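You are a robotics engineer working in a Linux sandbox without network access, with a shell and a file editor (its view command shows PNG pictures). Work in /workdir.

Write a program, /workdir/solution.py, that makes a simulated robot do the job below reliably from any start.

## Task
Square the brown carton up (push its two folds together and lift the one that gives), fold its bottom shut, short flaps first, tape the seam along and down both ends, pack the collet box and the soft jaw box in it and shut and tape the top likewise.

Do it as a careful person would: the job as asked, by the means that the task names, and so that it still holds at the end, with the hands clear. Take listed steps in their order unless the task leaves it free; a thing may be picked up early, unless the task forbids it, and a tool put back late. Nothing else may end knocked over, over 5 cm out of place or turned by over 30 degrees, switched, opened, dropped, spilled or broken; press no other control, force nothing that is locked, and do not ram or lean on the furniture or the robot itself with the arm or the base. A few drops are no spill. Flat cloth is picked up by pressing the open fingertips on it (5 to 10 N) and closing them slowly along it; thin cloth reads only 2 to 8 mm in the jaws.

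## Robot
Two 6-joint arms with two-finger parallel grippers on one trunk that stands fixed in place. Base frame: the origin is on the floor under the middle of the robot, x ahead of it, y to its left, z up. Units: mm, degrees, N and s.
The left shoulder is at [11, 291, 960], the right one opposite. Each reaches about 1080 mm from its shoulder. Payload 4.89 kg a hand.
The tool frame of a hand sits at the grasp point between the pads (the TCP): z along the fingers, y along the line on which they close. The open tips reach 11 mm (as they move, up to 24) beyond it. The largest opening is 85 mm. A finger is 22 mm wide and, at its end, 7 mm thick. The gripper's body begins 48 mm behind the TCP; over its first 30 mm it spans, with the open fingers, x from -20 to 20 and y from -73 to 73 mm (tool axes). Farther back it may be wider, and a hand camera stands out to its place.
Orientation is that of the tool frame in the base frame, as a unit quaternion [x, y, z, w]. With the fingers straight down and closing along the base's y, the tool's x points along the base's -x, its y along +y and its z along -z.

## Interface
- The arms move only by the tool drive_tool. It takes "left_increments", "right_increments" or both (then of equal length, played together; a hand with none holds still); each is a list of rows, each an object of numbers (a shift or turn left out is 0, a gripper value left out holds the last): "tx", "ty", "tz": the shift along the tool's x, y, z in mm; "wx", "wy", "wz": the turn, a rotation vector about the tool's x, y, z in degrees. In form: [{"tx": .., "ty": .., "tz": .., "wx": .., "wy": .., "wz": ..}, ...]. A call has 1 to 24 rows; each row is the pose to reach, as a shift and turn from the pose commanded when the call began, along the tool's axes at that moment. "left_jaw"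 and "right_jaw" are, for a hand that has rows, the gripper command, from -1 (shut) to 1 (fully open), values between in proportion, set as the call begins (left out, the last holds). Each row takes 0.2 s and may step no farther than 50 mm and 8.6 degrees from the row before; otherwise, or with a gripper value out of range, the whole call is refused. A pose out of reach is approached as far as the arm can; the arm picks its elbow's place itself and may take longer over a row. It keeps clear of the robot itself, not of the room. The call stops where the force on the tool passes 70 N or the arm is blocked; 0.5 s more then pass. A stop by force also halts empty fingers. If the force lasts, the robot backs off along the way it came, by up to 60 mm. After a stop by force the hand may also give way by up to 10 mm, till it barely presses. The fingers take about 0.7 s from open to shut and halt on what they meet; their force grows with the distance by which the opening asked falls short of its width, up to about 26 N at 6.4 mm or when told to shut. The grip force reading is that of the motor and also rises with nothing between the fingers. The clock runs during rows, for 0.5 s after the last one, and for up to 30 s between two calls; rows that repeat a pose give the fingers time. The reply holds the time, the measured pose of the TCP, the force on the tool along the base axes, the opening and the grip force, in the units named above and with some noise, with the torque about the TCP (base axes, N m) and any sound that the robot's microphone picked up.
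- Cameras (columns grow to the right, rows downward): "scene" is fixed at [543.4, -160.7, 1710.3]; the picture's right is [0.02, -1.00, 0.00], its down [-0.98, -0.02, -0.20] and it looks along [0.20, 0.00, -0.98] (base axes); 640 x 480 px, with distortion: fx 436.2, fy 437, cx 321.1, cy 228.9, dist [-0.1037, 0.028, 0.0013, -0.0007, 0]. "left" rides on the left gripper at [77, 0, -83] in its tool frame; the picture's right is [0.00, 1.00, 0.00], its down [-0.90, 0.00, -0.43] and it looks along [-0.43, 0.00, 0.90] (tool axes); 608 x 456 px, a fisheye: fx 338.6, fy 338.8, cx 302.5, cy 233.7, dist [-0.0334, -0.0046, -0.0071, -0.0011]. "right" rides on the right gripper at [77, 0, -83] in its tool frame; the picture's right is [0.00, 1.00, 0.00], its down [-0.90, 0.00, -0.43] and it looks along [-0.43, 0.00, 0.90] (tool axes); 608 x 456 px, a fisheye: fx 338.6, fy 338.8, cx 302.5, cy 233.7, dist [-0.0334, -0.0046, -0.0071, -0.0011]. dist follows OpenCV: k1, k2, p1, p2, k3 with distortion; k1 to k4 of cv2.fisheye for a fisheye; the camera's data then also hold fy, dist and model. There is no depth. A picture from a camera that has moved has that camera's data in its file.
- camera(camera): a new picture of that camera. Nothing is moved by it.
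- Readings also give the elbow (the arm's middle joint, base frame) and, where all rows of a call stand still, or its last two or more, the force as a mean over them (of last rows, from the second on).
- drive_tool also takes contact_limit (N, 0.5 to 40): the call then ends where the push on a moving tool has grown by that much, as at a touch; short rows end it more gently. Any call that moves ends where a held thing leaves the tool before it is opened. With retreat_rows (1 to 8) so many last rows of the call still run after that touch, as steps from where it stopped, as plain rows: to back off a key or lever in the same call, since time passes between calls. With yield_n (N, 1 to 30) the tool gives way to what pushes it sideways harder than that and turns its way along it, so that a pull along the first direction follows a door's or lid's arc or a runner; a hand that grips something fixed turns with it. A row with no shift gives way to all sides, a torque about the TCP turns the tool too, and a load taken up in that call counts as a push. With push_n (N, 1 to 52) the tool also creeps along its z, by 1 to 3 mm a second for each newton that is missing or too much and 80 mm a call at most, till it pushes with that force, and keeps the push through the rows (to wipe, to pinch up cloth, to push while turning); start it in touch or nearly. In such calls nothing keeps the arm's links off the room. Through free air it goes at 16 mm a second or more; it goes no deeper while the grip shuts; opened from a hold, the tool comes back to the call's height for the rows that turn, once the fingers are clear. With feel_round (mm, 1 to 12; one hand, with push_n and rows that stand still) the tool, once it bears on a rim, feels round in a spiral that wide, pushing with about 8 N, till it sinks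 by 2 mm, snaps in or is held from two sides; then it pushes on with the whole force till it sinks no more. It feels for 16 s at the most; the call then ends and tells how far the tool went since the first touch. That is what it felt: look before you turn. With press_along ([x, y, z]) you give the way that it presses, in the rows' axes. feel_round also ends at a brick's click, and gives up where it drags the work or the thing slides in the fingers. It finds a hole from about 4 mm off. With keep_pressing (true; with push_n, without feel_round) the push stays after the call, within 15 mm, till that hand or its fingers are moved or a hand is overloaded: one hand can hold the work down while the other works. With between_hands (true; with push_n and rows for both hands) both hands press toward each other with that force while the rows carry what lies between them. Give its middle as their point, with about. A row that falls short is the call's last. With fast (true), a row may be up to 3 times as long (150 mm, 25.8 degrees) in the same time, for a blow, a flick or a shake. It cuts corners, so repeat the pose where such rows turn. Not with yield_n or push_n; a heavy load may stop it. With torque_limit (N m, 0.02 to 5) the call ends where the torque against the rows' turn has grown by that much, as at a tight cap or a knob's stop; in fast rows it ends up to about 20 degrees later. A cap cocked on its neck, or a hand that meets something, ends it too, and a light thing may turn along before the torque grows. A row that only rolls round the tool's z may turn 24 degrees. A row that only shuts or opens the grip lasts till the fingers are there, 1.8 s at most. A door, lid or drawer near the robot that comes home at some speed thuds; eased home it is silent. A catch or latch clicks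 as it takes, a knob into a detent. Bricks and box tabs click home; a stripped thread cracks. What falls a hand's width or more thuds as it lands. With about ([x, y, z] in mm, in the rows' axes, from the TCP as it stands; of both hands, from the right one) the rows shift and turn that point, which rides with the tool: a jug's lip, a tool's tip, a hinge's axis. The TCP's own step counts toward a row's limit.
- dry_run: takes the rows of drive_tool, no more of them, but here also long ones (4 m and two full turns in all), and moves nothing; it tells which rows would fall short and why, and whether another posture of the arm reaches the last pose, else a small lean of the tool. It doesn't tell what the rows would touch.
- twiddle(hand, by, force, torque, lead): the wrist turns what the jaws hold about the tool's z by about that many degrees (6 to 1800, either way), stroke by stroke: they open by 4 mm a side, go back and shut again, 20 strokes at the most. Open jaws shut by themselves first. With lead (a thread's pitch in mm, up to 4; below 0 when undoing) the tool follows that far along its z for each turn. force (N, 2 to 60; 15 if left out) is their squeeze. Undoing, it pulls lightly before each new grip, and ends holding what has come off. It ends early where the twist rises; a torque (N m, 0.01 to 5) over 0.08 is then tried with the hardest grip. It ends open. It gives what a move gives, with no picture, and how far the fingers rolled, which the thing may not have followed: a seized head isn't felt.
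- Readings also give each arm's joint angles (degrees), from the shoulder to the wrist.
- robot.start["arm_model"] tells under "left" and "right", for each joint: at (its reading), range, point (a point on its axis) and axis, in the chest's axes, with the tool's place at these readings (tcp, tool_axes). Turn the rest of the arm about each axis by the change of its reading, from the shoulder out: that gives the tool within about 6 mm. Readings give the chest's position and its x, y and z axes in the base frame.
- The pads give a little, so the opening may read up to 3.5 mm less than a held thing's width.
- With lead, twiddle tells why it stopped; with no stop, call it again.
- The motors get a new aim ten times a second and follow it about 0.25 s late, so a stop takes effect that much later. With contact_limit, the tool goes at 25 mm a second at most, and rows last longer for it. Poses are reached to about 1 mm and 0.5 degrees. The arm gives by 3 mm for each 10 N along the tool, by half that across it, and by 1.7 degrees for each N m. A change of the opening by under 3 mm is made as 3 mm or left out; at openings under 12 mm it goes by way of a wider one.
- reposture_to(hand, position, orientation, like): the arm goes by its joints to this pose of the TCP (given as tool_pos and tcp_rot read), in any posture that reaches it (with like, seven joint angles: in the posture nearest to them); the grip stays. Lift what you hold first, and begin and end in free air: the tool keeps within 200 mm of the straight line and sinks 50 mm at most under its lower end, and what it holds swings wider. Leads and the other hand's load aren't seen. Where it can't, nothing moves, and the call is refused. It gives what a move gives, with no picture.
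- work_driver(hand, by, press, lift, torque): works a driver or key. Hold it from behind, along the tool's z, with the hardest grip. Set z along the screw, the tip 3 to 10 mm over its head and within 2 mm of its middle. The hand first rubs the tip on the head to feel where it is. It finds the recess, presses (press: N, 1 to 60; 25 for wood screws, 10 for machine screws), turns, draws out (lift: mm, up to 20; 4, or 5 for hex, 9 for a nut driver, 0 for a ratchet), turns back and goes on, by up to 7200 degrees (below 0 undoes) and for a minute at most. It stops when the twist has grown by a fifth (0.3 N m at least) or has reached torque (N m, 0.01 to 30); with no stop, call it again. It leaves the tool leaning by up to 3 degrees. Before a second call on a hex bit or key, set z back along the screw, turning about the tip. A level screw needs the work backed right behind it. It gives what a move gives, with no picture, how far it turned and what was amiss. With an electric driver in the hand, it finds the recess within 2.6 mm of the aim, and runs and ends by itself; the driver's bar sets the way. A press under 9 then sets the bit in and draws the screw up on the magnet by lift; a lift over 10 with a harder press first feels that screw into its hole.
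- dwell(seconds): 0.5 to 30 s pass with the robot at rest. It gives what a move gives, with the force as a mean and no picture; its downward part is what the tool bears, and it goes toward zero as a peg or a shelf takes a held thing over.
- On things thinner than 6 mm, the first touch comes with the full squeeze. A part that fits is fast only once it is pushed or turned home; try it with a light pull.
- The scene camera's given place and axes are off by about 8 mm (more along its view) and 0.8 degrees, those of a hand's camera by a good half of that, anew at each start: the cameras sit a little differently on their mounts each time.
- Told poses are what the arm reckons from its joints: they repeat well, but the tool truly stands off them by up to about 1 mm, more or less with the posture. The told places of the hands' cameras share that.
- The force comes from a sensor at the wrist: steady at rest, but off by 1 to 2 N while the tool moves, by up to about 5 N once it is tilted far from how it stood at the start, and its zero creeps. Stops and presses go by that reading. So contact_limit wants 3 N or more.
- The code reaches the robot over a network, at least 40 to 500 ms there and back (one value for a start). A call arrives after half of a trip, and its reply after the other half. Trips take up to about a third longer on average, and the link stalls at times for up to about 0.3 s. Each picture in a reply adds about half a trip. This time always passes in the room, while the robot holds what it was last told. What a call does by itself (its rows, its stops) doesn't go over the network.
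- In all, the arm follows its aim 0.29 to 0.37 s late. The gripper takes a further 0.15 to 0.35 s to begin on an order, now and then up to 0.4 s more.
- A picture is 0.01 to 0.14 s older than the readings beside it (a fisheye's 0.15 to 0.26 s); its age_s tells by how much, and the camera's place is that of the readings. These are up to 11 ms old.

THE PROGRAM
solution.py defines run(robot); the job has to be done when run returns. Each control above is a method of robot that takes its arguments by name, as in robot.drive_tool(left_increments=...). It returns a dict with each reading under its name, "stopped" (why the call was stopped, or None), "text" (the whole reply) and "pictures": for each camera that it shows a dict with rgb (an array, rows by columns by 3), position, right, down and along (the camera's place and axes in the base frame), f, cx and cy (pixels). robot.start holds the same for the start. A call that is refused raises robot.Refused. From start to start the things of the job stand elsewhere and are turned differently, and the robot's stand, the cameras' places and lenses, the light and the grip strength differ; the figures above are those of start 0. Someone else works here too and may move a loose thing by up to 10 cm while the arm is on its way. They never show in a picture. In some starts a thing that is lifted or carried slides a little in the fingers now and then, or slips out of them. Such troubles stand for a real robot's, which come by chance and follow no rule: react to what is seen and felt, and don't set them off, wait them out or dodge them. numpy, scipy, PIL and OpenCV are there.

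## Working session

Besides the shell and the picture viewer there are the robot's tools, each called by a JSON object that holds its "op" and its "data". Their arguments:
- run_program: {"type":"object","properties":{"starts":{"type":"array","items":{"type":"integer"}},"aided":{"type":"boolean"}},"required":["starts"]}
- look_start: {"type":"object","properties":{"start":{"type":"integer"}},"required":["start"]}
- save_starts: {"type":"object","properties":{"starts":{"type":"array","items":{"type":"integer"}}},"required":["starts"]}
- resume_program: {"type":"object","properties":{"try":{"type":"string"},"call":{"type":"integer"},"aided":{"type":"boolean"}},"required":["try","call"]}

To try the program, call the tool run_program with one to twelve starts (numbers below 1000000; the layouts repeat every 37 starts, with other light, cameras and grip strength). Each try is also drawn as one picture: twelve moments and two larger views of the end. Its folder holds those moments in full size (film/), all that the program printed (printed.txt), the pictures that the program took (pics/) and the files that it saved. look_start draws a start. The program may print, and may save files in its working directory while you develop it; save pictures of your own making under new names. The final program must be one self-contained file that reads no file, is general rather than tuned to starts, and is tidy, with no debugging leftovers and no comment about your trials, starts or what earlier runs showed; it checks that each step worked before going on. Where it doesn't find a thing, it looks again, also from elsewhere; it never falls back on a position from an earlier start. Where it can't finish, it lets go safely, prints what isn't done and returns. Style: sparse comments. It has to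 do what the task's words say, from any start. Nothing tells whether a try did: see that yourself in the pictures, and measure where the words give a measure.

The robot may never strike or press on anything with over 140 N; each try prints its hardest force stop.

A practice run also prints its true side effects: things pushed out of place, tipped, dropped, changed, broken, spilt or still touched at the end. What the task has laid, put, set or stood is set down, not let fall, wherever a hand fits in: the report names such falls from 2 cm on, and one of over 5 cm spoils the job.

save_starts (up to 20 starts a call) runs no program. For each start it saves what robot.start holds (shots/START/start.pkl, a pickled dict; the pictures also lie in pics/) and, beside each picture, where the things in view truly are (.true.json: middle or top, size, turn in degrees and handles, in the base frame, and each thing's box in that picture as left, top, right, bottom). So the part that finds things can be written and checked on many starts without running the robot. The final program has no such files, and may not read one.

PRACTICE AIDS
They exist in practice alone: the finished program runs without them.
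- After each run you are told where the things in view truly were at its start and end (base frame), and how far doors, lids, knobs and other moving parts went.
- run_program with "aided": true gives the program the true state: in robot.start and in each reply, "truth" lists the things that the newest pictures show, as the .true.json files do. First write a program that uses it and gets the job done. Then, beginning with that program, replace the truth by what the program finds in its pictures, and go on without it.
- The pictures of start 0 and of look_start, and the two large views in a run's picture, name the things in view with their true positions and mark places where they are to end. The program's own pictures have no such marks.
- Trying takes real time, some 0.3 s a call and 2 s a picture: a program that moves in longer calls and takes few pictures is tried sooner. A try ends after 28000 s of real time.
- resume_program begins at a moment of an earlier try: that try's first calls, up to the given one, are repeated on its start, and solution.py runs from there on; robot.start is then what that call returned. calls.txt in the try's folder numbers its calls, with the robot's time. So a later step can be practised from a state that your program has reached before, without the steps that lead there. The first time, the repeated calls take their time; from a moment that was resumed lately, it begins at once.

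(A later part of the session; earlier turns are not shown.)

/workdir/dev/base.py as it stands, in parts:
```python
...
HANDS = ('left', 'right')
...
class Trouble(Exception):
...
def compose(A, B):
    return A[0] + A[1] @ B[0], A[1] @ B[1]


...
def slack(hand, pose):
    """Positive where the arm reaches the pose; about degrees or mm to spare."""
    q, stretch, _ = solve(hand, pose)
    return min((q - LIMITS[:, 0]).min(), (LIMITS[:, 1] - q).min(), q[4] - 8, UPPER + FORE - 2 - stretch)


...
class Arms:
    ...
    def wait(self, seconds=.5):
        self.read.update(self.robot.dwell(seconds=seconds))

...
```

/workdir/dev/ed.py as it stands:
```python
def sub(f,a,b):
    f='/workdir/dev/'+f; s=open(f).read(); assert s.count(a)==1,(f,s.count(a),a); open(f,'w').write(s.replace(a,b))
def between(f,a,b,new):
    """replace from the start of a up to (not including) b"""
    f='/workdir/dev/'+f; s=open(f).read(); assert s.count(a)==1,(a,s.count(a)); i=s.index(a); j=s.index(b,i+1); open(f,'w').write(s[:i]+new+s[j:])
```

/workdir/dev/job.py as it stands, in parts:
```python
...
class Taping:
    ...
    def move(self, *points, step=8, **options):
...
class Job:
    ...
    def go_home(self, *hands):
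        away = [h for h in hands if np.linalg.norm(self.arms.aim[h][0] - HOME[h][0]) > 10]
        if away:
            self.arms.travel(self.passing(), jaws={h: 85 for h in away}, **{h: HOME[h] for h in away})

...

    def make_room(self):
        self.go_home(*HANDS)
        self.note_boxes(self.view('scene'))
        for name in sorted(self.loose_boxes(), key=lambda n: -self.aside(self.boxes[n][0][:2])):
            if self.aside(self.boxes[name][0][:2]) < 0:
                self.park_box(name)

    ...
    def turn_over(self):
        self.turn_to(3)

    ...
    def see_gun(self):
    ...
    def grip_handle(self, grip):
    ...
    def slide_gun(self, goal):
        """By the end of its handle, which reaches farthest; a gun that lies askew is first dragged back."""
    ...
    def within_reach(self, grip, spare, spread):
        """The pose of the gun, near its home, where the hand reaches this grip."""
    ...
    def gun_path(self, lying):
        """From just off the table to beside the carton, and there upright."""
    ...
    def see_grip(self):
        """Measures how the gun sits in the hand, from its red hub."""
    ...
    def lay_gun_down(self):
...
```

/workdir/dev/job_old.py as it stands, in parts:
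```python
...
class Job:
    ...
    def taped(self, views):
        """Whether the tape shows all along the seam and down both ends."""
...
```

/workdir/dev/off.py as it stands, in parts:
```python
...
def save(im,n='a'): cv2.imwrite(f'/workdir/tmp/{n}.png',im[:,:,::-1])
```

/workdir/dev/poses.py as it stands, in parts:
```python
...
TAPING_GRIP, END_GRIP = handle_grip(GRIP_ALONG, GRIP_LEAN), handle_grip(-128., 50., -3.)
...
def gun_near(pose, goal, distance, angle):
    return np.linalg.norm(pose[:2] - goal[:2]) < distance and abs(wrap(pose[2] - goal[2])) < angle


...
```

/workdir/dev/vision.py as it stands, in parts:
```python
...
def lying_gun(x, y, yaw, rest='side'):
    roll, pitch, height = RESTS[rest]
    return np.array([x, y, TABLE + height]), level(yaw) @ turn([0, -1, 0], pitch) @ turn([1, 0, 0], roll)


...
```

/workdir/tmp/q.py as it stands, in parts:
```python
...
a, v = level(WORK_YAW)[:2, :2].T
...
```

```bash
cd /workdir; sed -n 480,943p dev/job.py; cat dev/run.py dev/poses.py
```

```text
    def hold_for(self, carton):
        """The first way to pinch the carton that both arms reach; its long sides are open while it lies."""
        for hold in HOLDS if carton.turns % 2 else HOLDS[:2]:
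            if all(slack(h, pose) > 4 for h, pose in pinch(carton.centre, carton.yaw, CARRY_SWING, 40, hold).items()):
                return hold
        raise Trouble('the carton is out of reach')

    def handle(self, yaw, turning):
        """Takes the carton between the hands, turns its near side up if asked, and sets it on the work spot."""
        arms, start = self.arms, self.carton
        hold = HOLDS[0] if turning else self.hold_for(start)
        goal = (start.turned() if turning else start)._replace(xy=self.spot, yaw=WORK_YAW + 15 if hold[0] else yaw)
        first, last = (-55., 35.) if turning else (CARRY_SWING, CARRY_SWING)
        between = heading(start.yaw + hold[0])

        def at_start(gap):
            return pinch(start.centre, start.yaw, first, gap, hold)

        def at_goal(rise, gap, swung=last):
            return pinch(goal.centre + UP * rise, goal.yaw, swung, gap, hold)

        arms.come_down(self.passing() if hold[0] else start.centre[2] + 60, {'left': 0, 'right': 60}, **at_start(45))
        arms.move(step=8, **paths([at_start(gap) for gap in (8, 3, -2, -2)]))
        SAY(self, f'pinched {hold}')
        if min(SIDES[h] * arms.force(h) @ between for h in HANDS) < 5:
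            arms.move(step=8, **at_start(45))
            raise Trouble('the hands do not bear on the carton')
        height = TABLE + 155 if turning else start.centre[2] + 12
        steps = [pinch(np.array([*(start.xy + (goal.xy - start.xy) * s), height]), start.yaw + (goal.yaw - start.yaw) * s,
                       first + (last - first) * s, -2, hold) for s in np.linspace(0, 1, 16 if turning else 6)]
        if arms.move(step=14, twist=6, carrying=HANDS, **paths(steps + [at_goal(8, -2)])):
            SAY(self, 'carried')
            arms.move(step=4, **at_goal(-1, -2))
            arms.move(step=8, **paths([at_goal(0, gap) for gap in (6, 30)]))
            arms.move(**at_goal(50, 40, CARRY_SWING))
        else:
            between = unit((arms.aim['right'][0] - arms.aim['left'][0]) * [1, 1, 0])
            arms.move(**{h: shifted(arms.aim[h], SIDES[h] * between * 35) for h in HANDS})
        self.carton = goal
        self.see_carton(others=[start, start._replace(xy=goal.xy, yaw=goal.yaw)])

    def lies_at(self, yaw, distance, angle):
        return np.linalg.norm(self.carton.xy - self.spot) < distance and abs(self.carton.yaw - yaw) < angle

    def turn_to(self, turns):
        for _ in range(12):
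            yaw = TURN_YAW if self.carton.turns < turns else WORK_YAW
            placed_well = self.lies_at(yaw, 25, 6)
            if placed_well and self.carton.turns == turns:
                return
            self.handle(yaw, placed_well)
        raise Trouble('the carton does not stand as it should')

    def in_place(self):
        return self.lies_at(WORK_YAW, 45, 15)

    def check_carton(self, others=()):
        """Looks at the carton and, if it stands and has been moved, brings it back to the work spot."""
        views = self.see_carton(others=others)
        if self.carton.turns % 2 and not self.in_place():
            self.make_room()
            self.turn_to(self.carton.turns)
            views = self.see_carton()
        return views

    def stand_up(self):
        self.turn_to(1)

    def turn_over(self):
        self.turn_to(3)

    # ------------------------------------------------------------ the flaps

    def at_short_flaps(self, fold, gap=0.):
        a, lean = self.carton.ways[0], np.interp(fold, (110, 165), (25, 10))
        return {h: on_flap(self.carton.centre + s * a * (LONG + BOARD / 2) + UP * (HIGH - 3.5), s * a, fold,
                           leaning(s * a, lean), gap=gap) for h, s in SIDES.items()}

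    def at_long_flaps(self, fold, gap=0., radius=52., face=1):
        """The right hand at the near flap, the left at the far one."""
        a, v = self.carton.ways
        return {h: on_flap(self.carton.centre - s * v * (WIDE + BOARD / 2) + UP * (HIGH + .5), -s * v, fold,
                           leaning(s * a, 30), radius, gap, face) for h, s in SIDES.items()}

    def bend_flaps(self, at, folds, lead=0, **options):
        """Bends two flaps through the folds, the left hand's ahead by `lead`, and lets the creases take a set."""
        arms = self.arms

        def both(fold, gap=0.):
            return {**at(fold, gap), 'left': at(min(fold + lead, max(folds)), gap)['left']}

        steps = [both(fold) for fold in folds]
        arms.come_down(self.carton.centre[2] + ON_FLAPS + 45, {h: 0 for h in HANDS}, **both(folds[0], 22))
        bent = arms.move(step=8, **paths(steps), **options)
        SAY(self, f'bent {bent}')
        if bent:
            arms.wait(SET_TIME)
        reached = int(np.argmin([np.linalg.norm(step['right'][0] - arms.aim['right'][0]) for step in steps]))
        back = [fold for fold in folds[:reached][::-2] if abs(fold) >= .4 * abs(folds[reached])] or folds[:1]
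        arms.move(step=15, **paths([at(fold) for fold in back] + [at(back[-1], 25)]))
        return bent

    def expect(self, near=None, short=None, far=None):
        """Looks at the carton, whose flaps should now rest at these folds."""
        before = self.carton
        folds = (near, short, far, short)
        self.carton = before._replace(upper=tuple(old if new is None else new for old, new in zip(before.upper, folds)))
        return self.check_carton([before])

    def tuck(self):
        """The right hand holds both short flaps down while the left creases the far flap over them."""
        arms, centre, (a, v) = self.arms, self.carton.centre, self.carton.ways
        hold = upright(centre - v * 35 + UP * (HIGH + 7), self.carton.yaw - 90)
        corner = centre + v * (WIDE + BOARD / 2) - a * (LONG - 11) + UP * HIGH

        def on_corner(fold):
            way = UP * cosd(fold) - v * sind(fold)
            return corner + way * 60, axes(a * cosd(40) - way * sind(40), -a * sind(40) - way * cosd(40))

        first = self.carton.upper[2]
        arms.come_down(centre[2] + ON_FLAPS + 45, {'left': 50, 'right': 85},
                       left=backed(on_corner(first), 50), right=backed(hold, 50))
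        arms.move(left=on_corner(first), right=hold, step=8)
        arms.grip(4, left=0)
        SAY(self, f"pinched {arms.width('left')}")
        pinched = abs(arms.width('left') - BOARD) < 2
        if pinched:
            arms.move(left=[on_corner(fold) for fold in np.linspace(first, 63, 14)], step=10)
        arms.move(right=backed(hold, 110))
        if pinched:
            arms.wait(SET_TIME)
            arms.move(left=[on_corner(fold) for fold in (55, 45, 35)], step=10)
        arms.grip(left=30)
        arms.move(left=backed(arms.aim['left'], 55), step=15)
        self.expect(short=85, far=33)

    def shut(self, short_fold, utmost):
        """Short flaps that cannot be bent far enough to stay flat are tucked under the far flap."""
        jammed = False
        for _ in range(4):
            near, right, far, left = self.carton.upper
            if min(near, far) > 42:
                return
            if min(right, left) < 55 or jammed and max(near, far) < 20:
                fold = utmost if jammed else short_fold
                self.bend_flaps(self.at_short_flaps, range(0, fold + 1, fold // 15))
                self.expect(short=SPRING * fold)
                if min(self.carton.upper[1::2]) < 55:
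                    continue
            if SPRING * utmost < 85 and self.carton.upper[2] < 20:
                self.tuck()
            near, _, far, _ = self.carton.upper
            lead = far - near if far - near > 15 else 0
            first = int(min(near, far - lead) // 10 * 10)
            jammed = not self.bend_flaps(self.at_long_flaps, range(first, 91, 10), lead, contact_limit=16)
            if jammed:
                self.check_carton()
            else:
                self.expect(52, 89, 52)
        if min(self.carton.upper) < 42:
            raise Trouble('the flaps do not fold')

    def fold_bottom(self):
        self.shut(150, 165)

    def fold_top(self):
        self.shut(120, 120)     # farther would meet the boxes

    # ------------------------------------------------------------ packing

    def splay(self):
        """Bends the long flaps outward to make room for the hand."""
        for _ in range(3):
            if max(self.carton.upper[::2]) < -15:
                return
            self.bend_flaps(lambda fold, gap=0.: self.at_long_flaps(fold, gap, 58., -1), range(0, -51, -10))
            self.expect(near=-25, far=-25)
        raise Trouble('the long flaps do not stay open')

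    def at_box_inside(self, xy, yaw, size, rise):
        """The left hand at a box over the carton's floor, tilted a little to keep the knuckles off the end."""
        a, v = self.carton.ways
        tilt = np.clip((self.carton.xy - xy) @ a[:2] / 3, -18, 18)
        middle = [*xy, self.carton.centre[2] - FLOOR + size[2] / 2 + rise]
        return placed(middle, turn(v, tilt) @ leaning(heading(yaw), 0), [8, 0, size[2] / 2 - 3])

    def lower_into_place(self, name):
        """Sets the box in the hand down crosswise in the freer half of the carton."""
        arms, (a, v), size = self.arms, self.carton.ways, self.boxes[name][1]
        side = -1 if sum(along for other, along in self.packed.items() if other != name) >= 0 else 1
        down = self.at_box_inside(self.carton.xy + (a * side * 35 + v * 6)[:2], self.carton.yaw - 90, size, 5)
        over = shifted(down, UP * (FLOOR + ON_FLAPS + 15))
        if arms.travel(over[0][2], left=over, carrying=['left']):
            if arms.move(left=shifted(down, UP * 10), step=8, contact_limit=8, carrying=['left']):
                self.set_down(down, size[1] + 14)
                self.seated.add(name)
        SAY(self, f"put {arms.aim['left'][0] - down[0]}")
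        self.put_back()
        arms.move(left=raised('left', arms.aim['left'], over[0][2]), step=20)

    def retake_box(self, name, view):
        """Grips a box that fell into the carton, if it lies so that the fingers fit beside it."""
        arms, across = self.arms, self.carton.yaw - 90
        found = find_box(view, name, self.carton.centre[2] - FLOOR, 'card')
        LOG(self, 'fallen', name, found, truth(arms).get(name, {}).get('centre'))
        if not found or abs(wrap(found[0][2] - across, 180)) > 30:
            return False
        pose, size = self.boxes[name] = found
        grip = self.at_box_inside(pose[:2], across + wrap(pose[2] - across, 180), size, 3)
        arms.travel(self.passing(), jaws={'left': size[1] + 18}, left=raised('left', grip, self.passing()))
        if arms.move(left=grip, step=8, contact_limit=6):
            arms.grip(5, left=0)
            self.box_grip = grip
            SAY(self, f"retook {arms.width('left')}")
            if abs(arms.width('left') - size[1]) < 8:
                return True
            self.set_down(grip, size[1] + 18)
        arms.move(left=raised('left', arms.aim['left'], self.passing()), step=20)
        return False

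    def see_inside(self):
        self.go_home('right')
        view = self.view_from('left', above('left', self.carton.xy, self.carton.yaw - 90, 260))
        keep(self.arms, 'inside', view.data)
        places = {name: box_inside(view, name, self.carton) for name in BOXES}
        self.packed = {name: along for name, along in places.items() if along is not None}
        LOG(self, 'inside', self.packed)
        return view

    def pack(self):
        self.splay()
        for _ in range(8):
            view = self.see_inside()
            name = next((name for name in BOXES if name not in self.seated or name not in self.packed), None)
            if name is None:
                return
            if name not in self.packed:
                self.take_box(name)
            elif not self.retake_box(name, view):
                print(f'The {name} fell into the carton and could not be set down again.')
                self.seated.add(name)
                continue
            self.lower_into_place(name)
            self.check_carton()
        raise Trouble('a box is not in the carton')

    # ------------------------------------------------------------ the tape gun

    def see_gun(self):
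        for attempt in range(8):
            found = find_gun(self.view_from('right', above('right', self.gun, 200 + 25 * (attempt % 3), 260 + 35 * (attempt % 3))))
            self.gun, rest = found or self.search(find_gun, 'tape gun')
            LOG(self, 'gun', found, truth(self.arms).get('red tape gun', {}).get('centre'), truth(self.arms).get('red tape gun', {}).get('yaw'))
            if found and rest == 'side':
                return
            if found and rest == 'wrong side':
                self.flip_gun()
            elif found:
                self.tip_gun(rest)
        raise Trouble('the tape gun is not seen lying on its side')

    def tip_gun(self, rest):
        """Tips a gun that stands on edge onto its side; a level push would only slide it."""
        arms, pose = self.arms, lying_gun(*self.gun, rest)
        start, end = (located(pose, [*HUB[:2], z]) for z in (-50, 40))
        poses = self.stroke('right', [(*start[:2], 0), (*end[:2], 0)], start[2] + 27, 0)
        arms.travel(self.passing(), jaws={'right': 0}, right=shifted(poses[0], UP * 60))
        if arms.move(right=poses[0], step=8, contact_limit=6):
            arms.move(right=shifted(poses[-1], UP * 40), step=10, contact_limit=15)
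        arms.lift('right', 50)

    def flip_gun(self):
        """Lifts a gun on its wrong side by the tail till it hangs, rolls the wrist, and trails it down again."""
        arms, goal = self.arms, self.within_reach(trailing_grip(20), 12, [50, 50, 30])
        grip = compose(lying_gun(*self.gun, 'wrong side'), WRONG_SIDE_GRIP)
        down = [compose(lying_gun(*goal), trailing_grip(angle)) for angle in range(20, 91, 10)]
        hanging = raised('right', shifted(grip, heading(self.gun[2]) * 100), down[0][0][2] + 15)
        way = [hanging] + swing('right', hanging, down[0])
        reached = min(slack('right', pose) for pose in [grip] + way) > 4
        if not (reached and self.room(grip) > 20 and gun_near(self.gun, goal, 150, 60)):
            self.drag_gun(goal, 'wrong side')
        elif self.grip_handle(grip):
            if arms.move(right=way, step=20, carrying=['right']):
                SAY(self, f"hanging {arms.width('right')} {truth(arms).get('red tape gun', {}).get('tilt')}")
                arms.move(right=down, step=8, contact_limit=15, carrying=['right'])
                SAY(self, f"trailed {arms.aim['right'][0] - down[-1][0]}")
            self.leave_handle()
            self.gun = goal

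    def holds_gun(self):
        return abs(self.arms.width('right') - HANDLE) < 6

    def note_gun_home(self):
        if self.gun_home is None:
            self.gun_home = self.gun

    def grip_handle(self, grip):
        arms = self.arms
        arms.travel(TABLE + 130, jaws={'right': 70}, right=shifted(grip, UP * 50))
        if arms.move(right=grip, step=10, contact_limit=6):
            arms.grip(5, right=0)
            if self.holds_gun():
                self.note_gun_home()
                return True
        self.leave_handle()
        return False

    def leave_handle(self):
        self.gun_grip = None
        self.arms.grip(right=70)
        self.arms.move(right=raised('right', backed(self.arms.aim['right'], 25), self.arms.aim['right'][0][2] + 70))

    def drag_gun(self, goal, rest='side'):
        """Slides and turns it with the fingertips on its roll, or on the plate behind the roll."""
        face, opening = (HUB, 76) if rest == 'side' else (PLATE, 40)
        start, end = (located(lying_gun(*pose, rest), face) for pose in (self.gun, goal))
        if from_shoulder(start) > 1040:
            return self.pull_gun(rest)
        end = toward(SHOULDER[:2], end[:2], 960)
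        path = [(*start[:2], 0), (*toward(end, start[:2], 100), 0), (*end, wrap(goal[2] - self.gun[2]))]
        if self.drag('right', path, start[2], opening, 9):
            self.note_gun_home()
            self.gun = goal

    def pull_gun(self, rest):
        """Draws a far gun nearer by its hub, or else by the next best part in reach. It tilts under a press elsewhere."""
        pose = lying_gun(*self.gun, rest)
        hub = located(pose, HUB * [1, 1, 0])
        tops = [toward(hub, SHOULDER * [1, 1, 0] + UP * hub[2], off) + UP * 24 for off in (0, 12, 24, 36)]
        tops += [located(pose, GRASP + [s, 0, 0]) + UP * 15 for s in (40, 0, -45)] + [located(pose, ROLLER) + UP * 24]
        start = min(tops, key=lambda top: max(from_shoulder(top), 1076))
        if self.drag('right', [(*start[:2], 0), (*toward(start[:2], SHOULDER[:2], 100), 0)], start[2], 0, 11):
            self.note_gun_home()

    def slide_gun(self, goal):
        """By the end of its handle, which reaches farthest; a gun that lies askew is first dragged back."""
        (place, R), end = (compose(lying_gun(*pose), END_GRIP) for pose in (self.gun, goal))
        grips = [grip for grip in ((place, level(-skew) @ R) for skew in range(0, 41, 4))
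                 if slack('right', grip) > 8 and joint_travel('right', grip, end) < 100]
        if not grips or not gun_near(self.gun, goal, 200, 50):
            self.drag_gun(goal)
        elif self.grip_handle(grips[0]):
            self.arms.move(right=end, step=12, twist=3, carrying=['right'])
            self.leave_handle()
            self.gun = goal

    def within_reach(self, grip, spare, spread):
        """The pose of the gun, near its home, where the hand reaches this grip."""
        home = self.gun if self.gun_home is None else self.gun_home

        def cost(change):
            pose = home + change
            lacks = spare - slack('right', compose(lying_gun(*pose), grip)), 70 - inside(self.table, pose)
            return np.linalg.norm(change / spread) + np.maximum(lacks, 0).sum()
        return home + min((np.array([x, y, spin], float) for x in range(-200, 1, 10) for y in (-30, 0, 30)
                           for spin in range(-40, 1, 4)), key=cost)

    def gun_path(self, lying):
        """From just off the table to beside the carton, and there upright."""
        a = heading(WORK_YAW)
        lifted = shifted(lying, UP * 60)
        ready = compose(gun_upright(np.array([*self.spot, TABLE + 100]) + a * 220, -a, READY_ANGLE), TAPING_GRIP)
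        beside = np.array([*ready[0][:2], lifted[0][2]]), lifted[1]
        way = [lifted, beside] + swing('right', beside, ready)
        return way if min(slack('right', pose) for pose in way) > 5 else [lifted] + swing('right', lifted, ready)

    def see_grip(self):
        """Measures how the gun sits in the hand, from its red hub."""
        view, hand = self.view('right'), self.arms.pose('right')

        def hub(p):
            return blocks(disc(compose(hand, inverse(handle_grip(*p[:3]))), HUB + [0, p[3], 0], HUB_RADIUS, .1))
        p, agree, _ = max((fit([view], hub, [GRIP_ALONG, GRIP_LEAN + droop, 1, 2], [10, 10, .7, 4], 'red', None, spacing=8.)
                           for droop in (2, 12)), key=lambda f: f[1])
        LOG(self, 'grip', p, agree, {k: truth(self.arms).get('red tape gun', {}).get(k) for k in ('yaw', 'tilt')})
        if agree > 12:
            self.gun_grip = handle_grip(*p[:3])
        return agree > 12 and abs(p[0] - GRIP_ALONG) < 20 and abs(p[1] - GRIP_LEAN) < 16

    def take_gun(self):
        for _ in range(10):
            self.see_gun()
            grip = compose(lying_gun(*self.gun), TAPING_GRIP)
            goal = self.within_reach(TAPING_GRIP, 25, [50, 50, 30])
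            if slack('right', grip) < 10 or not gun_near(self.gun, goal, 120, 35):
                self.slide_gun(goal)
            elif self.grip_handle(grip):
                self.gun_grip = TAPING_GRIP
                if self.arms.move(right=self.gun_path(grip), step=35, twist=8, carrying=['right']):
                    self.arms.wait()
                    if self.see_grip():
                        return
                self.lay_gun_down()
        raise Trouble('the tape gun could not be taken')

    def lay_gun_down(self):
        arms = self.arms
        lying = compose(lying_gun(*self.gun), self.gun_grip)
        path = self.gun_path(lying)[::-1] + [shifted(lying, UP * 40)]
        if arms.width('right') > 8 and arms.move(right=path, step=35, twist=8, carrying=['right']):
            arms.move(right=shifted(lying, -UP * 3), step=5, contact_limit=12)
            SAY(self, f"laid {arms.aim['right'][0] - lying[0]}")
        self.leave_handle()

    def tape(self):
        for _ in range(3):
            self.take_gun()
            try:
                self.see_carton(('left',))
                if self.in_place():
                    Taping(self).run()
            finally:
                self.lay_gun_down()
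                views = self.expect(90, 90, 90)
            for view in views: keep(self.arms, 'taped', view.data)
            if all([tape_shows(view, self.carton) for view in views]):
                self.carton = self.carton._replace(upper=(90, 90, 90, 90))
                return
        raise Trouble('the tape does not cover the seam and both ends')

    def return_gun(self):
        goal = self.within_reach(END_GRIP, 8, [30, 30, 24])
        for _ in range(6):
            self.see_gun()
            if gun_near(self.gun, goal, 15, 5):
                return
            self.slide_gun(goal)
        raise Trouble('the tape gun is not back in its place')

    # ------------------------------------------------------------ the whole

    def withdraw(self):
        """Sets down what the hands hold and takes them out of the way."""
        arms = self.arms
        arms.settle(*HANDS)
        self.put_back()
        if self.gun_grip is not None:
            self.lay_gun_down()
        arms.grip(**{h: arms.width(h) + 12 for h in HANDS})
        for h in HANDS:
            with suppress(Trouble):
                arms.move(**{h: backed(arms.aim[h], 30)}, step=10)
        self.go_home(*HANDS)

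    def attempt(self, step):
        """Tries a step several times. Returns what stood in the way, or None once it is done."""
        failure = None
        for _ in range(5):
            try:
                if failure and self.carton and self.carton.corner > 8:
                    self.make_room()
                    self.check_carton()
                return step()
            except (Trouble, self.arms.robot.Refused) as trouble:
                LOG(self, 'TROUBLE', trouble)
                failure = str(trouble)
            with suppress(Trouble, self.arms.robot.Refused):
                self.withdraw()
        return failure

    def finish(self):
        self.return_gun()
        self.go_home(*HANDS)


def run(robot):
    job = Job(robot)
    steps = [('find the things', job.survey), ('make room', job.make_room), ('square the carton', job.square),
             ('stand it bottom up', job.stand_up), ('fold the bottom', job.fold_bottom), ('tape the bottom', job.tape),
             ('turn it over', job.turn_over), ('pack the boxes', job.pack), ('fold the top', job.fold_top),
             ('tape the top', job.tape), ('put the tape gun back', job.finish)]
    for i, (_, step) in enumerate(steps):
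        failure = job.attempt(step)
        if failure:
            if job.gun_home is not None and step != job.finish:
                job.attempt(job.finish)
            print(f'Stopped, since {failure}. Not done: ' + ', '.join(name for name, _ in steps[i:]) + '.')
            return
    print('The carton is packed and taped.')


# ---------------------------------------------------------------- poses of the hands

WORK_YAW, TURN_YAW = -45., -72.         # how the carton lies for folding and taping, and for turning
BEST_SPOT = np.array([690., -40.])      # where both arms have most room
SET_TIME = 7.       # seconds for a bent crease to take its set
CARRY_SWING = -15.
HOLDS = ((0, LONG, 50), (0, LONG, 62), (-90, WIDE, 62))    # turn, half span, slope of the fingers
SPRING = .58        # the share of its bend that a crease keeps


def upright(point, yaw):
    return np.asarray(point, float), leaning(heading(yaw), 0)


HOME = {'left': upright([430, 480, 1050], 180), 'right': upright([430, -520, 1050], 180)}


def above(hand, spot, yaw, height):
    """A reachable pose from which the hand's camera, standing toward `yaw`, looks at the spot."""
    spot = np.array([spot[0], spot[1], 0.])
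    for back in range(0, 500, 20):
        pose = upright(toward(spot, SHOULDER * [1, SIDES[hand], 0], back) + heading(yaw) * 45 + UP * (TABLE + height), yaw)
        if slack(hand, pose) > 8:
            return pose


def pinch(centre, yaw, swung, gap, hold):
    """Fingertips on two opposite walls. The open right hand is swung about the line between them; the shut left one is a pivot."""
    poses, (skew, half, steep) = {}, hold
    for h, angle, tip in (('left', CARRY_SWING, TIP), ('right', swung, 19)):
        out, e = SIDES[h] * heading(yaw + skew), UP * cosd(angle) + heading(yaw + skew + 90) * sind(angle)
        poses[h] = placed(centre + out * (half + gap), axes(-out * cosd(steep) - e * sind(steep), out), [-11, 0, tip])
    return poses


def on_flap(hinge, out, fold, R, radius=52., gap=0., face=1):
    """Shut fingertips on the outer (face 1) or inner (-1) face of a flap folded inward by `fold`."""
    along, normal = UP * cosd(fold) - out * sind(fold), (out * cosd(fold) + UP * sind(fold)) * face
    corner = 11 * abs(R[:, 0] @ normal) + 7 * abs(R[:, 1] @ normal)
    away = np.maximum(normal, [-1, -1, 0])
    return placed(hinge + along * radius + normal * (BOARD / 2 + corner) + away * gap, R, [0, 0, TIP])


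def paths(steps):
    return {h: [step[h] for step in steps] for h in steps[0]}


def handle_grip(along, lean, depth=1.):
    """The hand's pose in the gun's frame."""
    return np.array([along, 18., depth]), turn([0, 1, 0], lean)


def trailing_grip(angle):
    """The hand's pose, in the frame of the gun as it will lie, while the gun stands on its nose at this angle to the vertical."""
    return shifted(handle_grip(-115., 50., -3.), [300 * (1 - sind(angle)), 0, -275 * cosd(angle)])


HANDLE, GRIP_ALONG, GRIP_LEAN, READY_ANGLE = 22., -43., 25., 128.
TAPING_GRIP, END_GRIP = handle_grip(GRIP_ALONG, GRIP_LEAN), handle_grip(-128., 50., -3.)
WRONG_SIDE_GRIP = handle_grip(-115., 145., 0.)


def gun_near(pose, goal, distance, angle):
    return np.linalg.norm(pose[:2] - goal[:2]) < distance and abs(wrap(pose[2] - goal[2])) < angle


def gun_upright(roller, way, angle):
    """The gun with its roller at a point, travelling along `way`, the handle raised from it by `angle`."""
    ahead, axle = -(way * cosd(angle) + UP * sind(angle)), np.cross(way, UP)
    return placed(roller, np.column_stack([ahead, np.cross(axle, ahead), axle]), ROLLER)
```

```bash
cd /workdir; ls runs/073_start353/film; cat dev/x14.py dev/x15.py; python3 - <<'E'
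from PIL import Image
import glob
d='runs/073_start353/pics/'
names=['193_right','196_left','201_right','203_right','214_right','219_right','238_left','239_right','248_scene','252_left','253_right','262_scene']
W,H=456,342
im=Image.new('RGB',(W*4,H*3))
for i,n in enumerate(names):
    im.paste(Image.open(d+n+'.png').convert('RGB').resize((W,H)),((i%4)*W,(i//4)*H))
im.save('tmp/a.png')
E
```

```text
00_0s.png
01_35s.png
02_56s.png
03_92s.png
04_118s.png
05_165s.png
06_220s.png
07_316s.png
08_396s.png
09_514s.png
10_544s.png
11_630s.png

def rebuild(job,d):
    import glob,json,os
    def V(k):
        c=json.load(open(d+k+'.json')); c['rgb']=cv2.imread(d+k+'.png')[:,:,::-1].copy(); c['position']=np.array(c['position'])
        return View(k.split('_')[1],c,job.mounts)
    g=find_flat(V('002_scene')); ks=sorted(os.path.basename(f)[:-4] for f in glob.glob(d+'*.png'))[4:13]
    fit([V(k) for k in ks], flat_carton, [*g.xy, g.yaw], [50, 50, 20], 'brown', cameras=tuple(job.mounts))
    scene=V(ks[-1]); job.table,job.leaflet=find_table(scene); job.gun=job.gun_home=find_gun(V(HOMEPIC))[0]; job.spot=job.work_spot()
    job.carton=Carton(job.spot,-45,1,88,(52,89,52,89),(0,0,0,0))
HOMEPIC='164_right'
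def run(robot):
    robot=Counted(robot,0); job=Job(robot); rebuild(job,'/workdir/runs/069_start347/pics/'); arms=job.arms
    job.see_gun()
    for part in (36,24,'root','roller','tail'):
        pose=lying_gun(*job.gun); hub=located(pose, HUB * [1, 1, 0])
        start={'root':located(pose, GRASP + [40, 0, 0]) + UP * 15,'tail':located(pose, GRASP + [-45, 0, 0]) + UP * 15,'roller':located(pose, ROLLER) + UP * 24}.get(part)
        if start is None: start=toward(hub, SHOULDER * [1, 1, 0] + UP * hub[2], part) + UP * 24
        before=job.gun
        try: r=job.drag('right', [(*start[:2], 0), (*toward(start[:2], SHOULDER[:2], 35), 0)], start[2], 0, 11)
        except Trouble as e: r=str(e)
        job.see_gun(); log('PART',part,round(from_shoulder(start)),r,job.gun-before)
    print(job.attempt(job.tape), job.attempt(job.finish))
```

View /workdir/tmp/a.png

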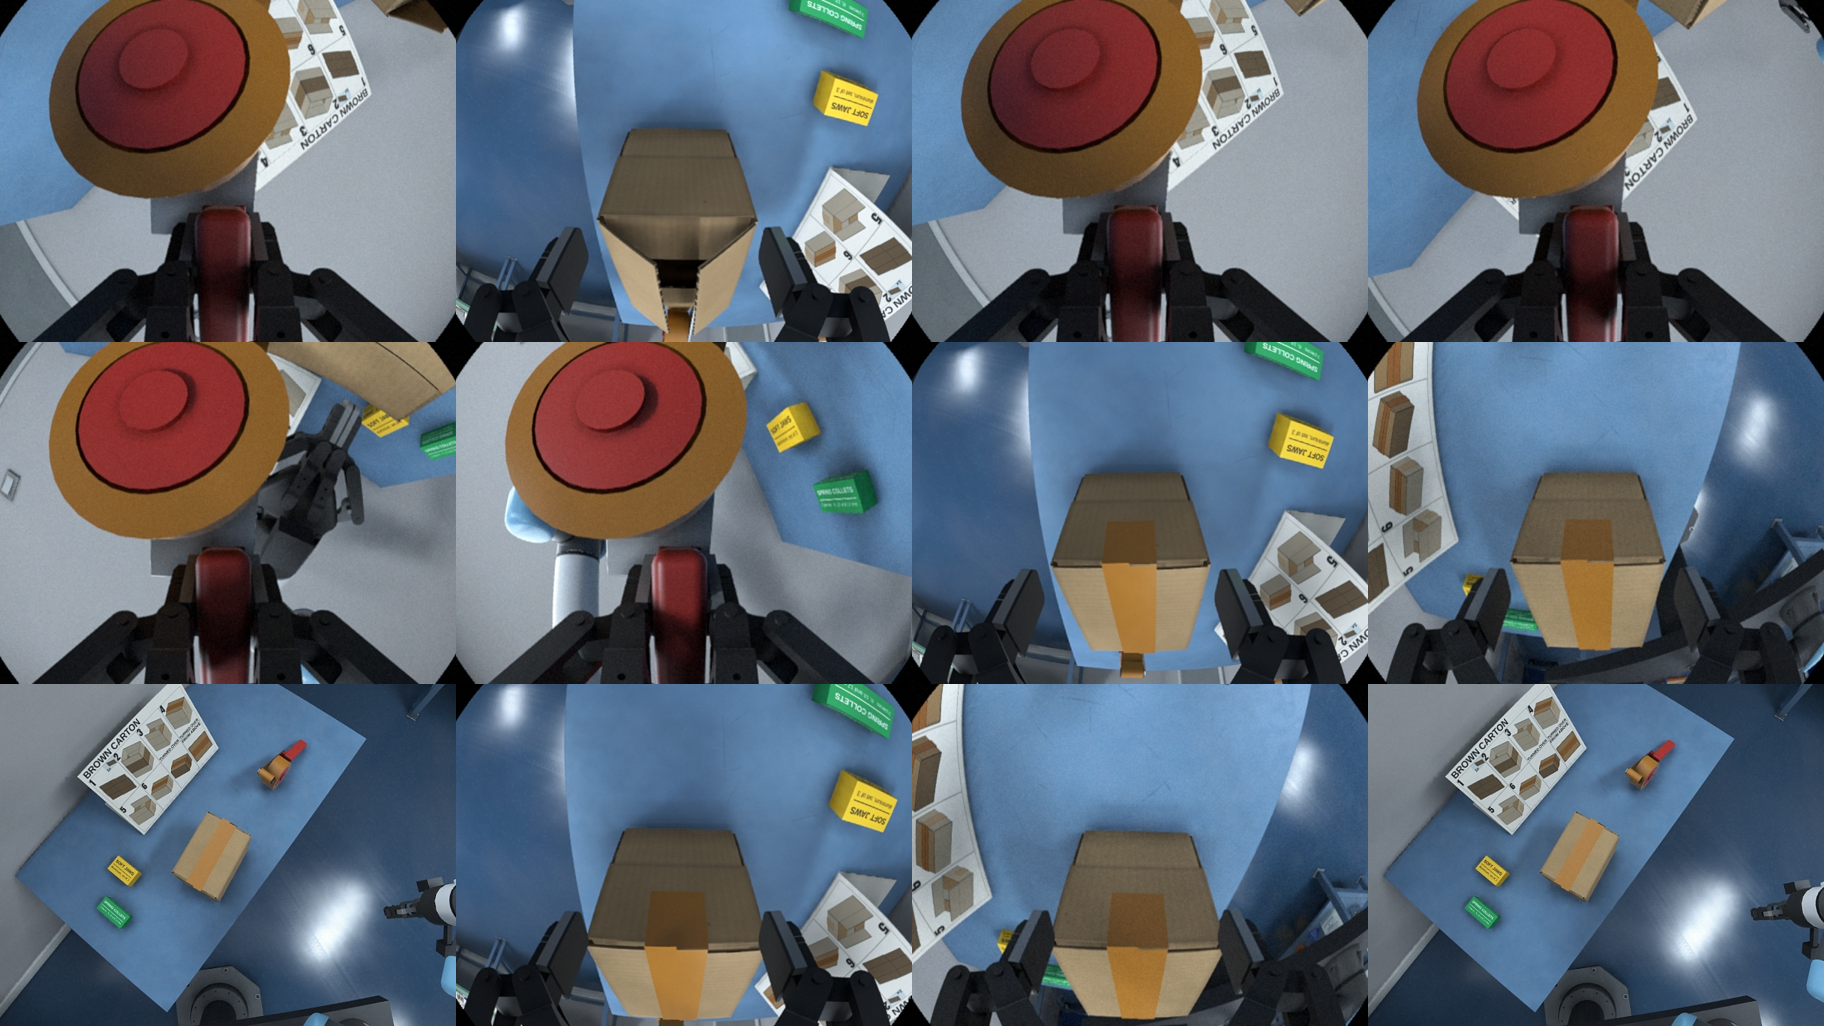

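```bash
cd /workdir; cp dev/job.py dev/job_073.py; cat dev/ed.py dev/mk.sh dev/final.py dev/dbg.py dev/tail.py dev/x16.py; python3 - <<'E'
exec(open('/workdir/dev/ed.py').read())
f='/workdir/dev/job.py'
between(f,"    def take_gun(self):","    def lay_gun_down(self):",'''    def bring_gun(self):
        """Sees to it that the gun lies near its home, with its handle in reach. Returns the grip for taping."""
        for _ in range(8):
            self.see_gun()
            grip = compose(lying_gun(*self.gun), TAPING_GRIP)
            goal = self.within_reach(TAPING_GRIP, 25, [50, 50, 30])
            if slack('right', grip) >= 10 and gun_near(self.gun, goal, 120, 35):
                return grip
            self.slide_gun(goal)
        raise Trouble('the tape gun does not come within reach')

    def take_gun(self):
        for _ in range(6):
            grip = self.bring_gun()
            if self.grip_handle(grip):
                self.gun_grip = TAPING_GRIP
                if self.arms.move(right=self.gun_path(grip), step=35, twist=8, carrying=['right']):
                    self.arms.wait()
                    if self.see_grip():
                        return
                self.lay_gun_down()
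        raise Trouble('the tape gun could not be taken')

''')
E
sed -n '/def bring_gun/,/def tape/p' dev/job.py
```

```text
def sub(f,a,b):
    f='/workdir/dev/'+f; s=open(f).read(); assert s.count(a)==1,(f,s.count(a),a); open(f,'w').write(s.replace(a,b))
def between(f,a,b,new):
    """replace from the start of a up to (not including) b"""
    f='/workdir/dev/'+f; s=open(f).read(); assert s.count(a)==1,(a,s.count(a)); i=s.index(a); j=s.index(b,i+1); open(f,'w').write(s[:i]+new+s[j:])
#!/bin/bash
# usage: mk.sh LAST [run-prefix step]
cd /workdir/dev
R=None; if [ -n "$2" ]; then R="'$(ls -d /workdir/runs/$2*)/s$3.pkl'"; python3 -c "import pickle;print('call',pickle.load(open($R,'rb'))['calls'])"; fi
(cat base.py vision.py find.py poses.py job.py dbg.py tail.py; cat plan.py; echo "RESUME=$R; LAST=$1") > ../solution.py; python3 -c "import ast;ast.parse(open('/workdir/solution.py').read())"
import re,ast
src=''.join(open('/workdir/dev/'+f).read() for f in ('base.py','vision.py','find.py','poses.py','job.py','run.py'))
out=[l for l in src.split('\n') if not re.match(r'\s*(for view in views: )?(DEBUG|LOG|SAY|keep)\(',l)]
src='\n'.join(out).replace("all([tape_shows(view, self.carton) for view in views])","all(tape_shows(view, self.carton) for view in views)")
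ast.parse(src); assert not re.search(r'DEBUG|LOG|SAY|truth',src)
open('/workdir/solution.py','w').write(src); print(len(out),'lines')

# ---- dev only
np.set_printoptions(precision=1,suppress=True,linewidth=200)
NCALL=[0]; _print=print
def log(*a):
    with open('log.txt','a') as f: _print(*a,file=f)
def DEBUG(arms,reply):
    if reply['stopped'] and 'as much as was asked' not in reply['stopped']: log('  STOP t',reply['clock'],reply['stopped'][:70])
    for k in reply:
        if (' hand' in k and not k.startswith('stopped')) or ('heard' in k and reply[k].replace('rip','').strip(', ')): log('  MSG t',reply['clock'],k[:60],str(reply[k])[:170])
def truth(b): return {t['name'].replace('brown carton ','').replace('brown ',''):t for t in b.read.get('truth',[])}
def angles(b):
    T=truth(b); c=T.get('carton',{})
    if not T: return ''
    return ' '.join(f"{''.join(w[0] for w in k.split())}={t['now']:.0f}" for k,t in sorted(T.items()) if 'now' in t and abs(t['now'])>1.5 and abs(t['now']-90)>1.5 and k not in ('back wall','right wall'))+f" c={c.get('centre')} y={c.get('yaw')} t={c.get('tilt')}".replace('.0','')
def keep(b,tag,pic):
    import pickle
    pickle.dump({'pic':pic,'truth':b.read.get('truth'),'poses':{h:b.pose(h) for h in HANDS},'w':{h:b.width(h) for h in HANDS}},open(f'k{NCALL[0]:03d}_{tag}.pkl','wb')); NCALL[0]+=1
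def LOG(job,tag,*a):
    extra=''
    if tag in('carton',) and truth(job.arms):
        T=truth(job.arms); w=[T.get(k,{}).get('centre') for k in ('left wall','right wall')]
        extra=f"| true {(np.array(w[0])+w[1])[:2]/2 if None not in w else ''} {angles(job.arms)}"
    log(tag,f"t{job.arms.read['clock']:.0f} n{job.arms.robot.n}" if job else '',*[np.round(x,2) if isinstance(x,float) else x for x in a],extra)
    if tag=='TROUBLE': _print(tag,job.arms.read['clock'],*a)
def SAY(job,tag):
    b=job.arms; M=level(job.carton.yaw).T
    log(' ',tag,f"t{b.read['clock']:.0f}",'L',M@b.force('left'),'R',M@b.force('right'),angles(b))
class Counted:
    def __init__(s,r,n): s.r=r; s.n=n; s.start=r.start; s.Refused=r.Refused
    def __getattr__(s,k):
        f=getattr(s.r,k)
        def g(**kw):
            s.n+=1; return f(**kw)
        return g
def run(robot):
    import pickle,traceback
    robot=Counted(robot,0); job=Job(robot); first=0
    if RESUME:
        st=pickle.load(open(RESUME,'rb')); first=st.pop('step'); robot.n=st.pop('calls'); job.arms.aim=st.pop('aim'); job.__dict__.update(st)
        job.carton=job.carton and Carton(*job.carton)
    def mark(i):
        st={k:v for k,v in job.__dict__.items() if k!='arms'}; st.update(step=i,calls=robot.n,aim=job.arms.aim,carton=job.carton and tuple(job.carton))
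        pickle.dump(st,open(f's{i}.pkl','wb')); log('==',i,(PLAN+['end'])[i],'call',robot.n)
    for i,step in list(enumerate(PLAN))[first:LAST]:
        mark(i)
        try:
            f=job.attempt(getattr(job,step))
            if f: print('GAVE UP in',step,f); break
        except Exception as e:
            log(traceback.format_exc()); print('GAVE UP in',step,repr(e)); break
    else: mark(i+1); print('all done')

RNG=np.random.default_rng()
def new_path(self, lying, roller=150):
    a = heading(WORK_YAW)
    lifted = shifted(lying, UP * 60)
    ready = compose(gun_upright(np.array([*self.spot, TABLE + roller]) + a * 220, -a, READY_ANGLE), TAPING_GRIP)
    nearer = np.array([*ready[0][:2], lifted[0][2]]), lifted[1]
    return [lifted, nearer] + swing('right', nearer, ready)
def drop_once(self,variant,f):
    arms=self.arms
    for _ in range(10):
        self.see_gun()
        grip = compose(lying_gun(*self.gun), TAPING_GRIP)
        goal = self.within_reach(TAPING_GRIP, 25, [50, 50, 30])
        if slack('right', grip) < 10 or not gun_near(self.gun, goal, 120, 35):
            self.slide_gun(goal)
        elif self.grip_handle(grip):
            break
    else: raise Trouble('the tape gun could not be taken')
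    if f is None: self.leave_handle(); return
    self.gun_grip=TAPING_GRIP
    way=self.gun_path(grip) if variant==0 else new_path(self,grip,90)
    rows=arms.rows({'right':way},35,8)['right']; k=max(int(len(rows)*f),2)
    if arms.move(right=rows[:k],step=50,twist=8.5,carrying=['right']):
        arms.move(right=(rows[k:k+6]+[rows[-1]]*3)[:6],step=50,twist=8.5,jaws={'right':30},carrying=['right']); kind='forced'
    else: kind='NATURAL'
    arms.wait(1.)
    if arms.width('right')>8: self.gun_grip=None; self.leave_handle()
    else: self.lay_gun_down()
    log('DROP',variant,round(f,2),kind,f"t{arms.read['clock']:.0f}")
def drops(self):
    a,v=level(WORK_YAW)[:2,:2].T; real=self.see_gun; state={'new':False}
    def traced(found_fn):
        def g(view):
            r=found_fn(view)
            if r and state['new']:
                state['new']=False
                log('LANDED',r[1],'u,v',((r[0][:2]-self.spot)@np.array([a,v]).T).round(),'yaw',round(r[0][2]),'reach',round(from_shoulder(r[0])),'inside',round(inside(self.table,r[0])))
            return r
        return g
    globals()['find_gun']=traced(find_gun)
    first=int(RNG.integers(2))
    for i in range(9):
        f=self.attempt(lambda: drop_once(self,(i+first)%2,RNG.uniform(.15,.95) if i<8 else None))
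        if f: print('GAVE UP after drop',i,f); log('GAVE UP',f); return
        state['new']=i<8
    print('8 drops recovered',self.attempt(self.finish))
Job.drops=drops
PLAN=PLAN[:5]+['drops']Traceback (most recent call last):
  File "<stdin>", line 3, in <module>
  File "<string>", line 5, in between
FileNotFoundError: [Errno 2] No such file or directory: '/workdir/dev//workdir/dev/job.py'
```

```bash
cd /workdir; cat tmp/ver.py; timeout 500 python3 tmp/ver.py 073
```

```text
import sys,glob,os,cv2,numpy as np
rows=[]
for d in sorted(glob.glob(f'/workdir/runs/{sys.argv[1]}_*')):
    P=sorted((int(os.path.basename(f).split('_')[0]),os.path.basename(f).split('_')[1][:-4],f) for f in glob.glob(d+'/pics/*.png'))
    P=[p for p in P if p[0]>0 and p[1]!='scene']
    ev=[];i=0
    while i<len(P):
        if i+1<len(P) and P[i][1]=='left' and P[i+1][1]=='right' and P[i+1][0]==P[i][0]+1: ev.append(('pair',P[i][2],P[i+1][2])); i+=2
        else: ev.append((P[i][1],P[i][2])); i+=1
    k=[e[0][0] for e in ev]; s=''.join(k)
    taped=[i for i in range(4,len(ev)) if s[i-4:i+1]=='rrrrp']
    top=taped[-1]
    ins=max(i for i in range(1,top) if s[i-1:i+2]=='plp')
    first_in=min(i for i in range(taped[0],ins) if s[i-1:i+2]=='pll')
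    bottom=max(t for t in taped if t<first_in)
    ims=[cv2.imread(f) for f in (*ev[bottom][1:],ev[ins][1],*ev[top][1:])]
    row=np.hstack([cv2.resize(im[20:340,90:515],(255,192),interpolation=cv2.INTER_AREA) for im in ims])
    cv2.putText(row,d.split('start')[1],(2,14),0,.5,(255,255,255),2); rows.append(row)
    print(d.split('_')[1],len(taped),s[s.index('p'):])
for n in range(0,len(rows),6): cv2.imwrite(f'/workdir/tmp/ver{n//6}.png',np.vstack(rows[n:n+6]))
start348 2 pppppprrrrrlrrrrppppppllpllplppprrlrrrrpr
start349 2 pppppprrrlrrrrppppppllllpllpllpllplppprrlrrrrprr
start350 2 pppppprrlrrrrppppppllpllpllplppprrrrrlrrrrprr
start351 2 pppppprrrlrrrrppppppllpllplppprrlrrrrprr
start352 2 pppppprrlrrrrppppppllpllplppprrlrrrrprTraceback (most recent call last):
  File "/workdir/tmp/ver.py", line 13, in <module>
    ins=max(i for i in range(1,top) if s[i-1:i+2]=='plp')
ValueError: max() iterable argument is empty
```

```bash
cd /workdir; python3 - <<'E'
exec(open('/workdir/dev/ed.py').read())
f='job.py'
between(f,"    def take_gun(self):","    def lay_gun_down(self):",'''    def bring_gun(self):
        """Sees to it that the gun lies near its home, with its handle in reach. Returns the grip for taping."""
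        for _ in range(8):
            self.see_gun()
            grip = compose(lying_gun(*self.gun), TAPING_GRIP)
            goal = self.within_reach(TAPING_GRIP, 25, [50, 50, 30])
            if slack('right', grip) >= 10 and gun_near(self.gun, goal, 120, 35):
                return grip
            self.slide_gun(goal)
        raise Trouble('the tape gun does not come within reach')

    def take_gun(self):
        for _ in range(6):
            grip = self.bring_gun()
            if self.grip_handle(grip):
                self.gun_grip = TAPING_GRIP
                if self.arms.move(right=self.gun_path(grip), step=35, twist=8, carrying=['right']):
                    self.arms.wait()
                    if self.see_grip():
                        return
                self.lay_gun_down()
        raise Trouble('the tape gun could not be taken')

''')
sub(f,'''    def make_room(self):
        self.go_home(*HANDS)
''','''    def make_room(self):
        if self.gun_home is not None:
            self.bring_gun()
        self.go_home(*HANDS)
''')
sub(f,'''    def turn_over(self):
''','''    def turn_over(self):
        self.bring_gun()        # it may have slipped out on its way back and stand where the hand comes down
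''')
s=open('/workdir/tmp/ver.py').read()
s=s.replace("    top=taped[-1]\n","    if len(taped)<2: print(d,'INCOMPLETE'); continue\n    top=taped[-1]\n")
open('/workdir/tmp/ver.py','w').write(s)
E
python3 tmp/ver.py 073; cat dev/plan.py
```

```text
start348 2 pppppprrrrrlrrrrppppppllpllplppprrlrrrrpr
start349 2 pppppprrrlrrrrppppppllllpllpllpllplppprrlrrrrprr
start350 2 pppppprrlrrrrppppppllpllpllplppprrrrrlrrrrprr
start351 2 pppppprrrlrrrrppppppllpllplppprrlrrrrprr
start352 2 pppppprrlrrrrppppppllpllplppprrlrrrrpr
/workdir/runs/073_start353 INCOMPLETE
start354 2 pppppprrrlrrrrppppppllpllplppprrlrrrrprr
start355 2 pppppprrlrrrrpppppplllpllplppprrlrrrrpr
start356 2 ppppprrrlrrrrppppppllllpllpllplppprrlrrrrprr
start357 2 pppppprrrlrrrrppppppllpllplppprrlrrrrprr
start358 2 pppppprrrlrrrrppppppllpllplppprrlrrrrprr
start359 2 pppppprrlrrrrppppppllplllplppprrrrlrrrrpr
PLAN=['survey','make_room','square','stand_up','fold_bottom','tape','turn_over','pack','fold_top','tape','finish']
```

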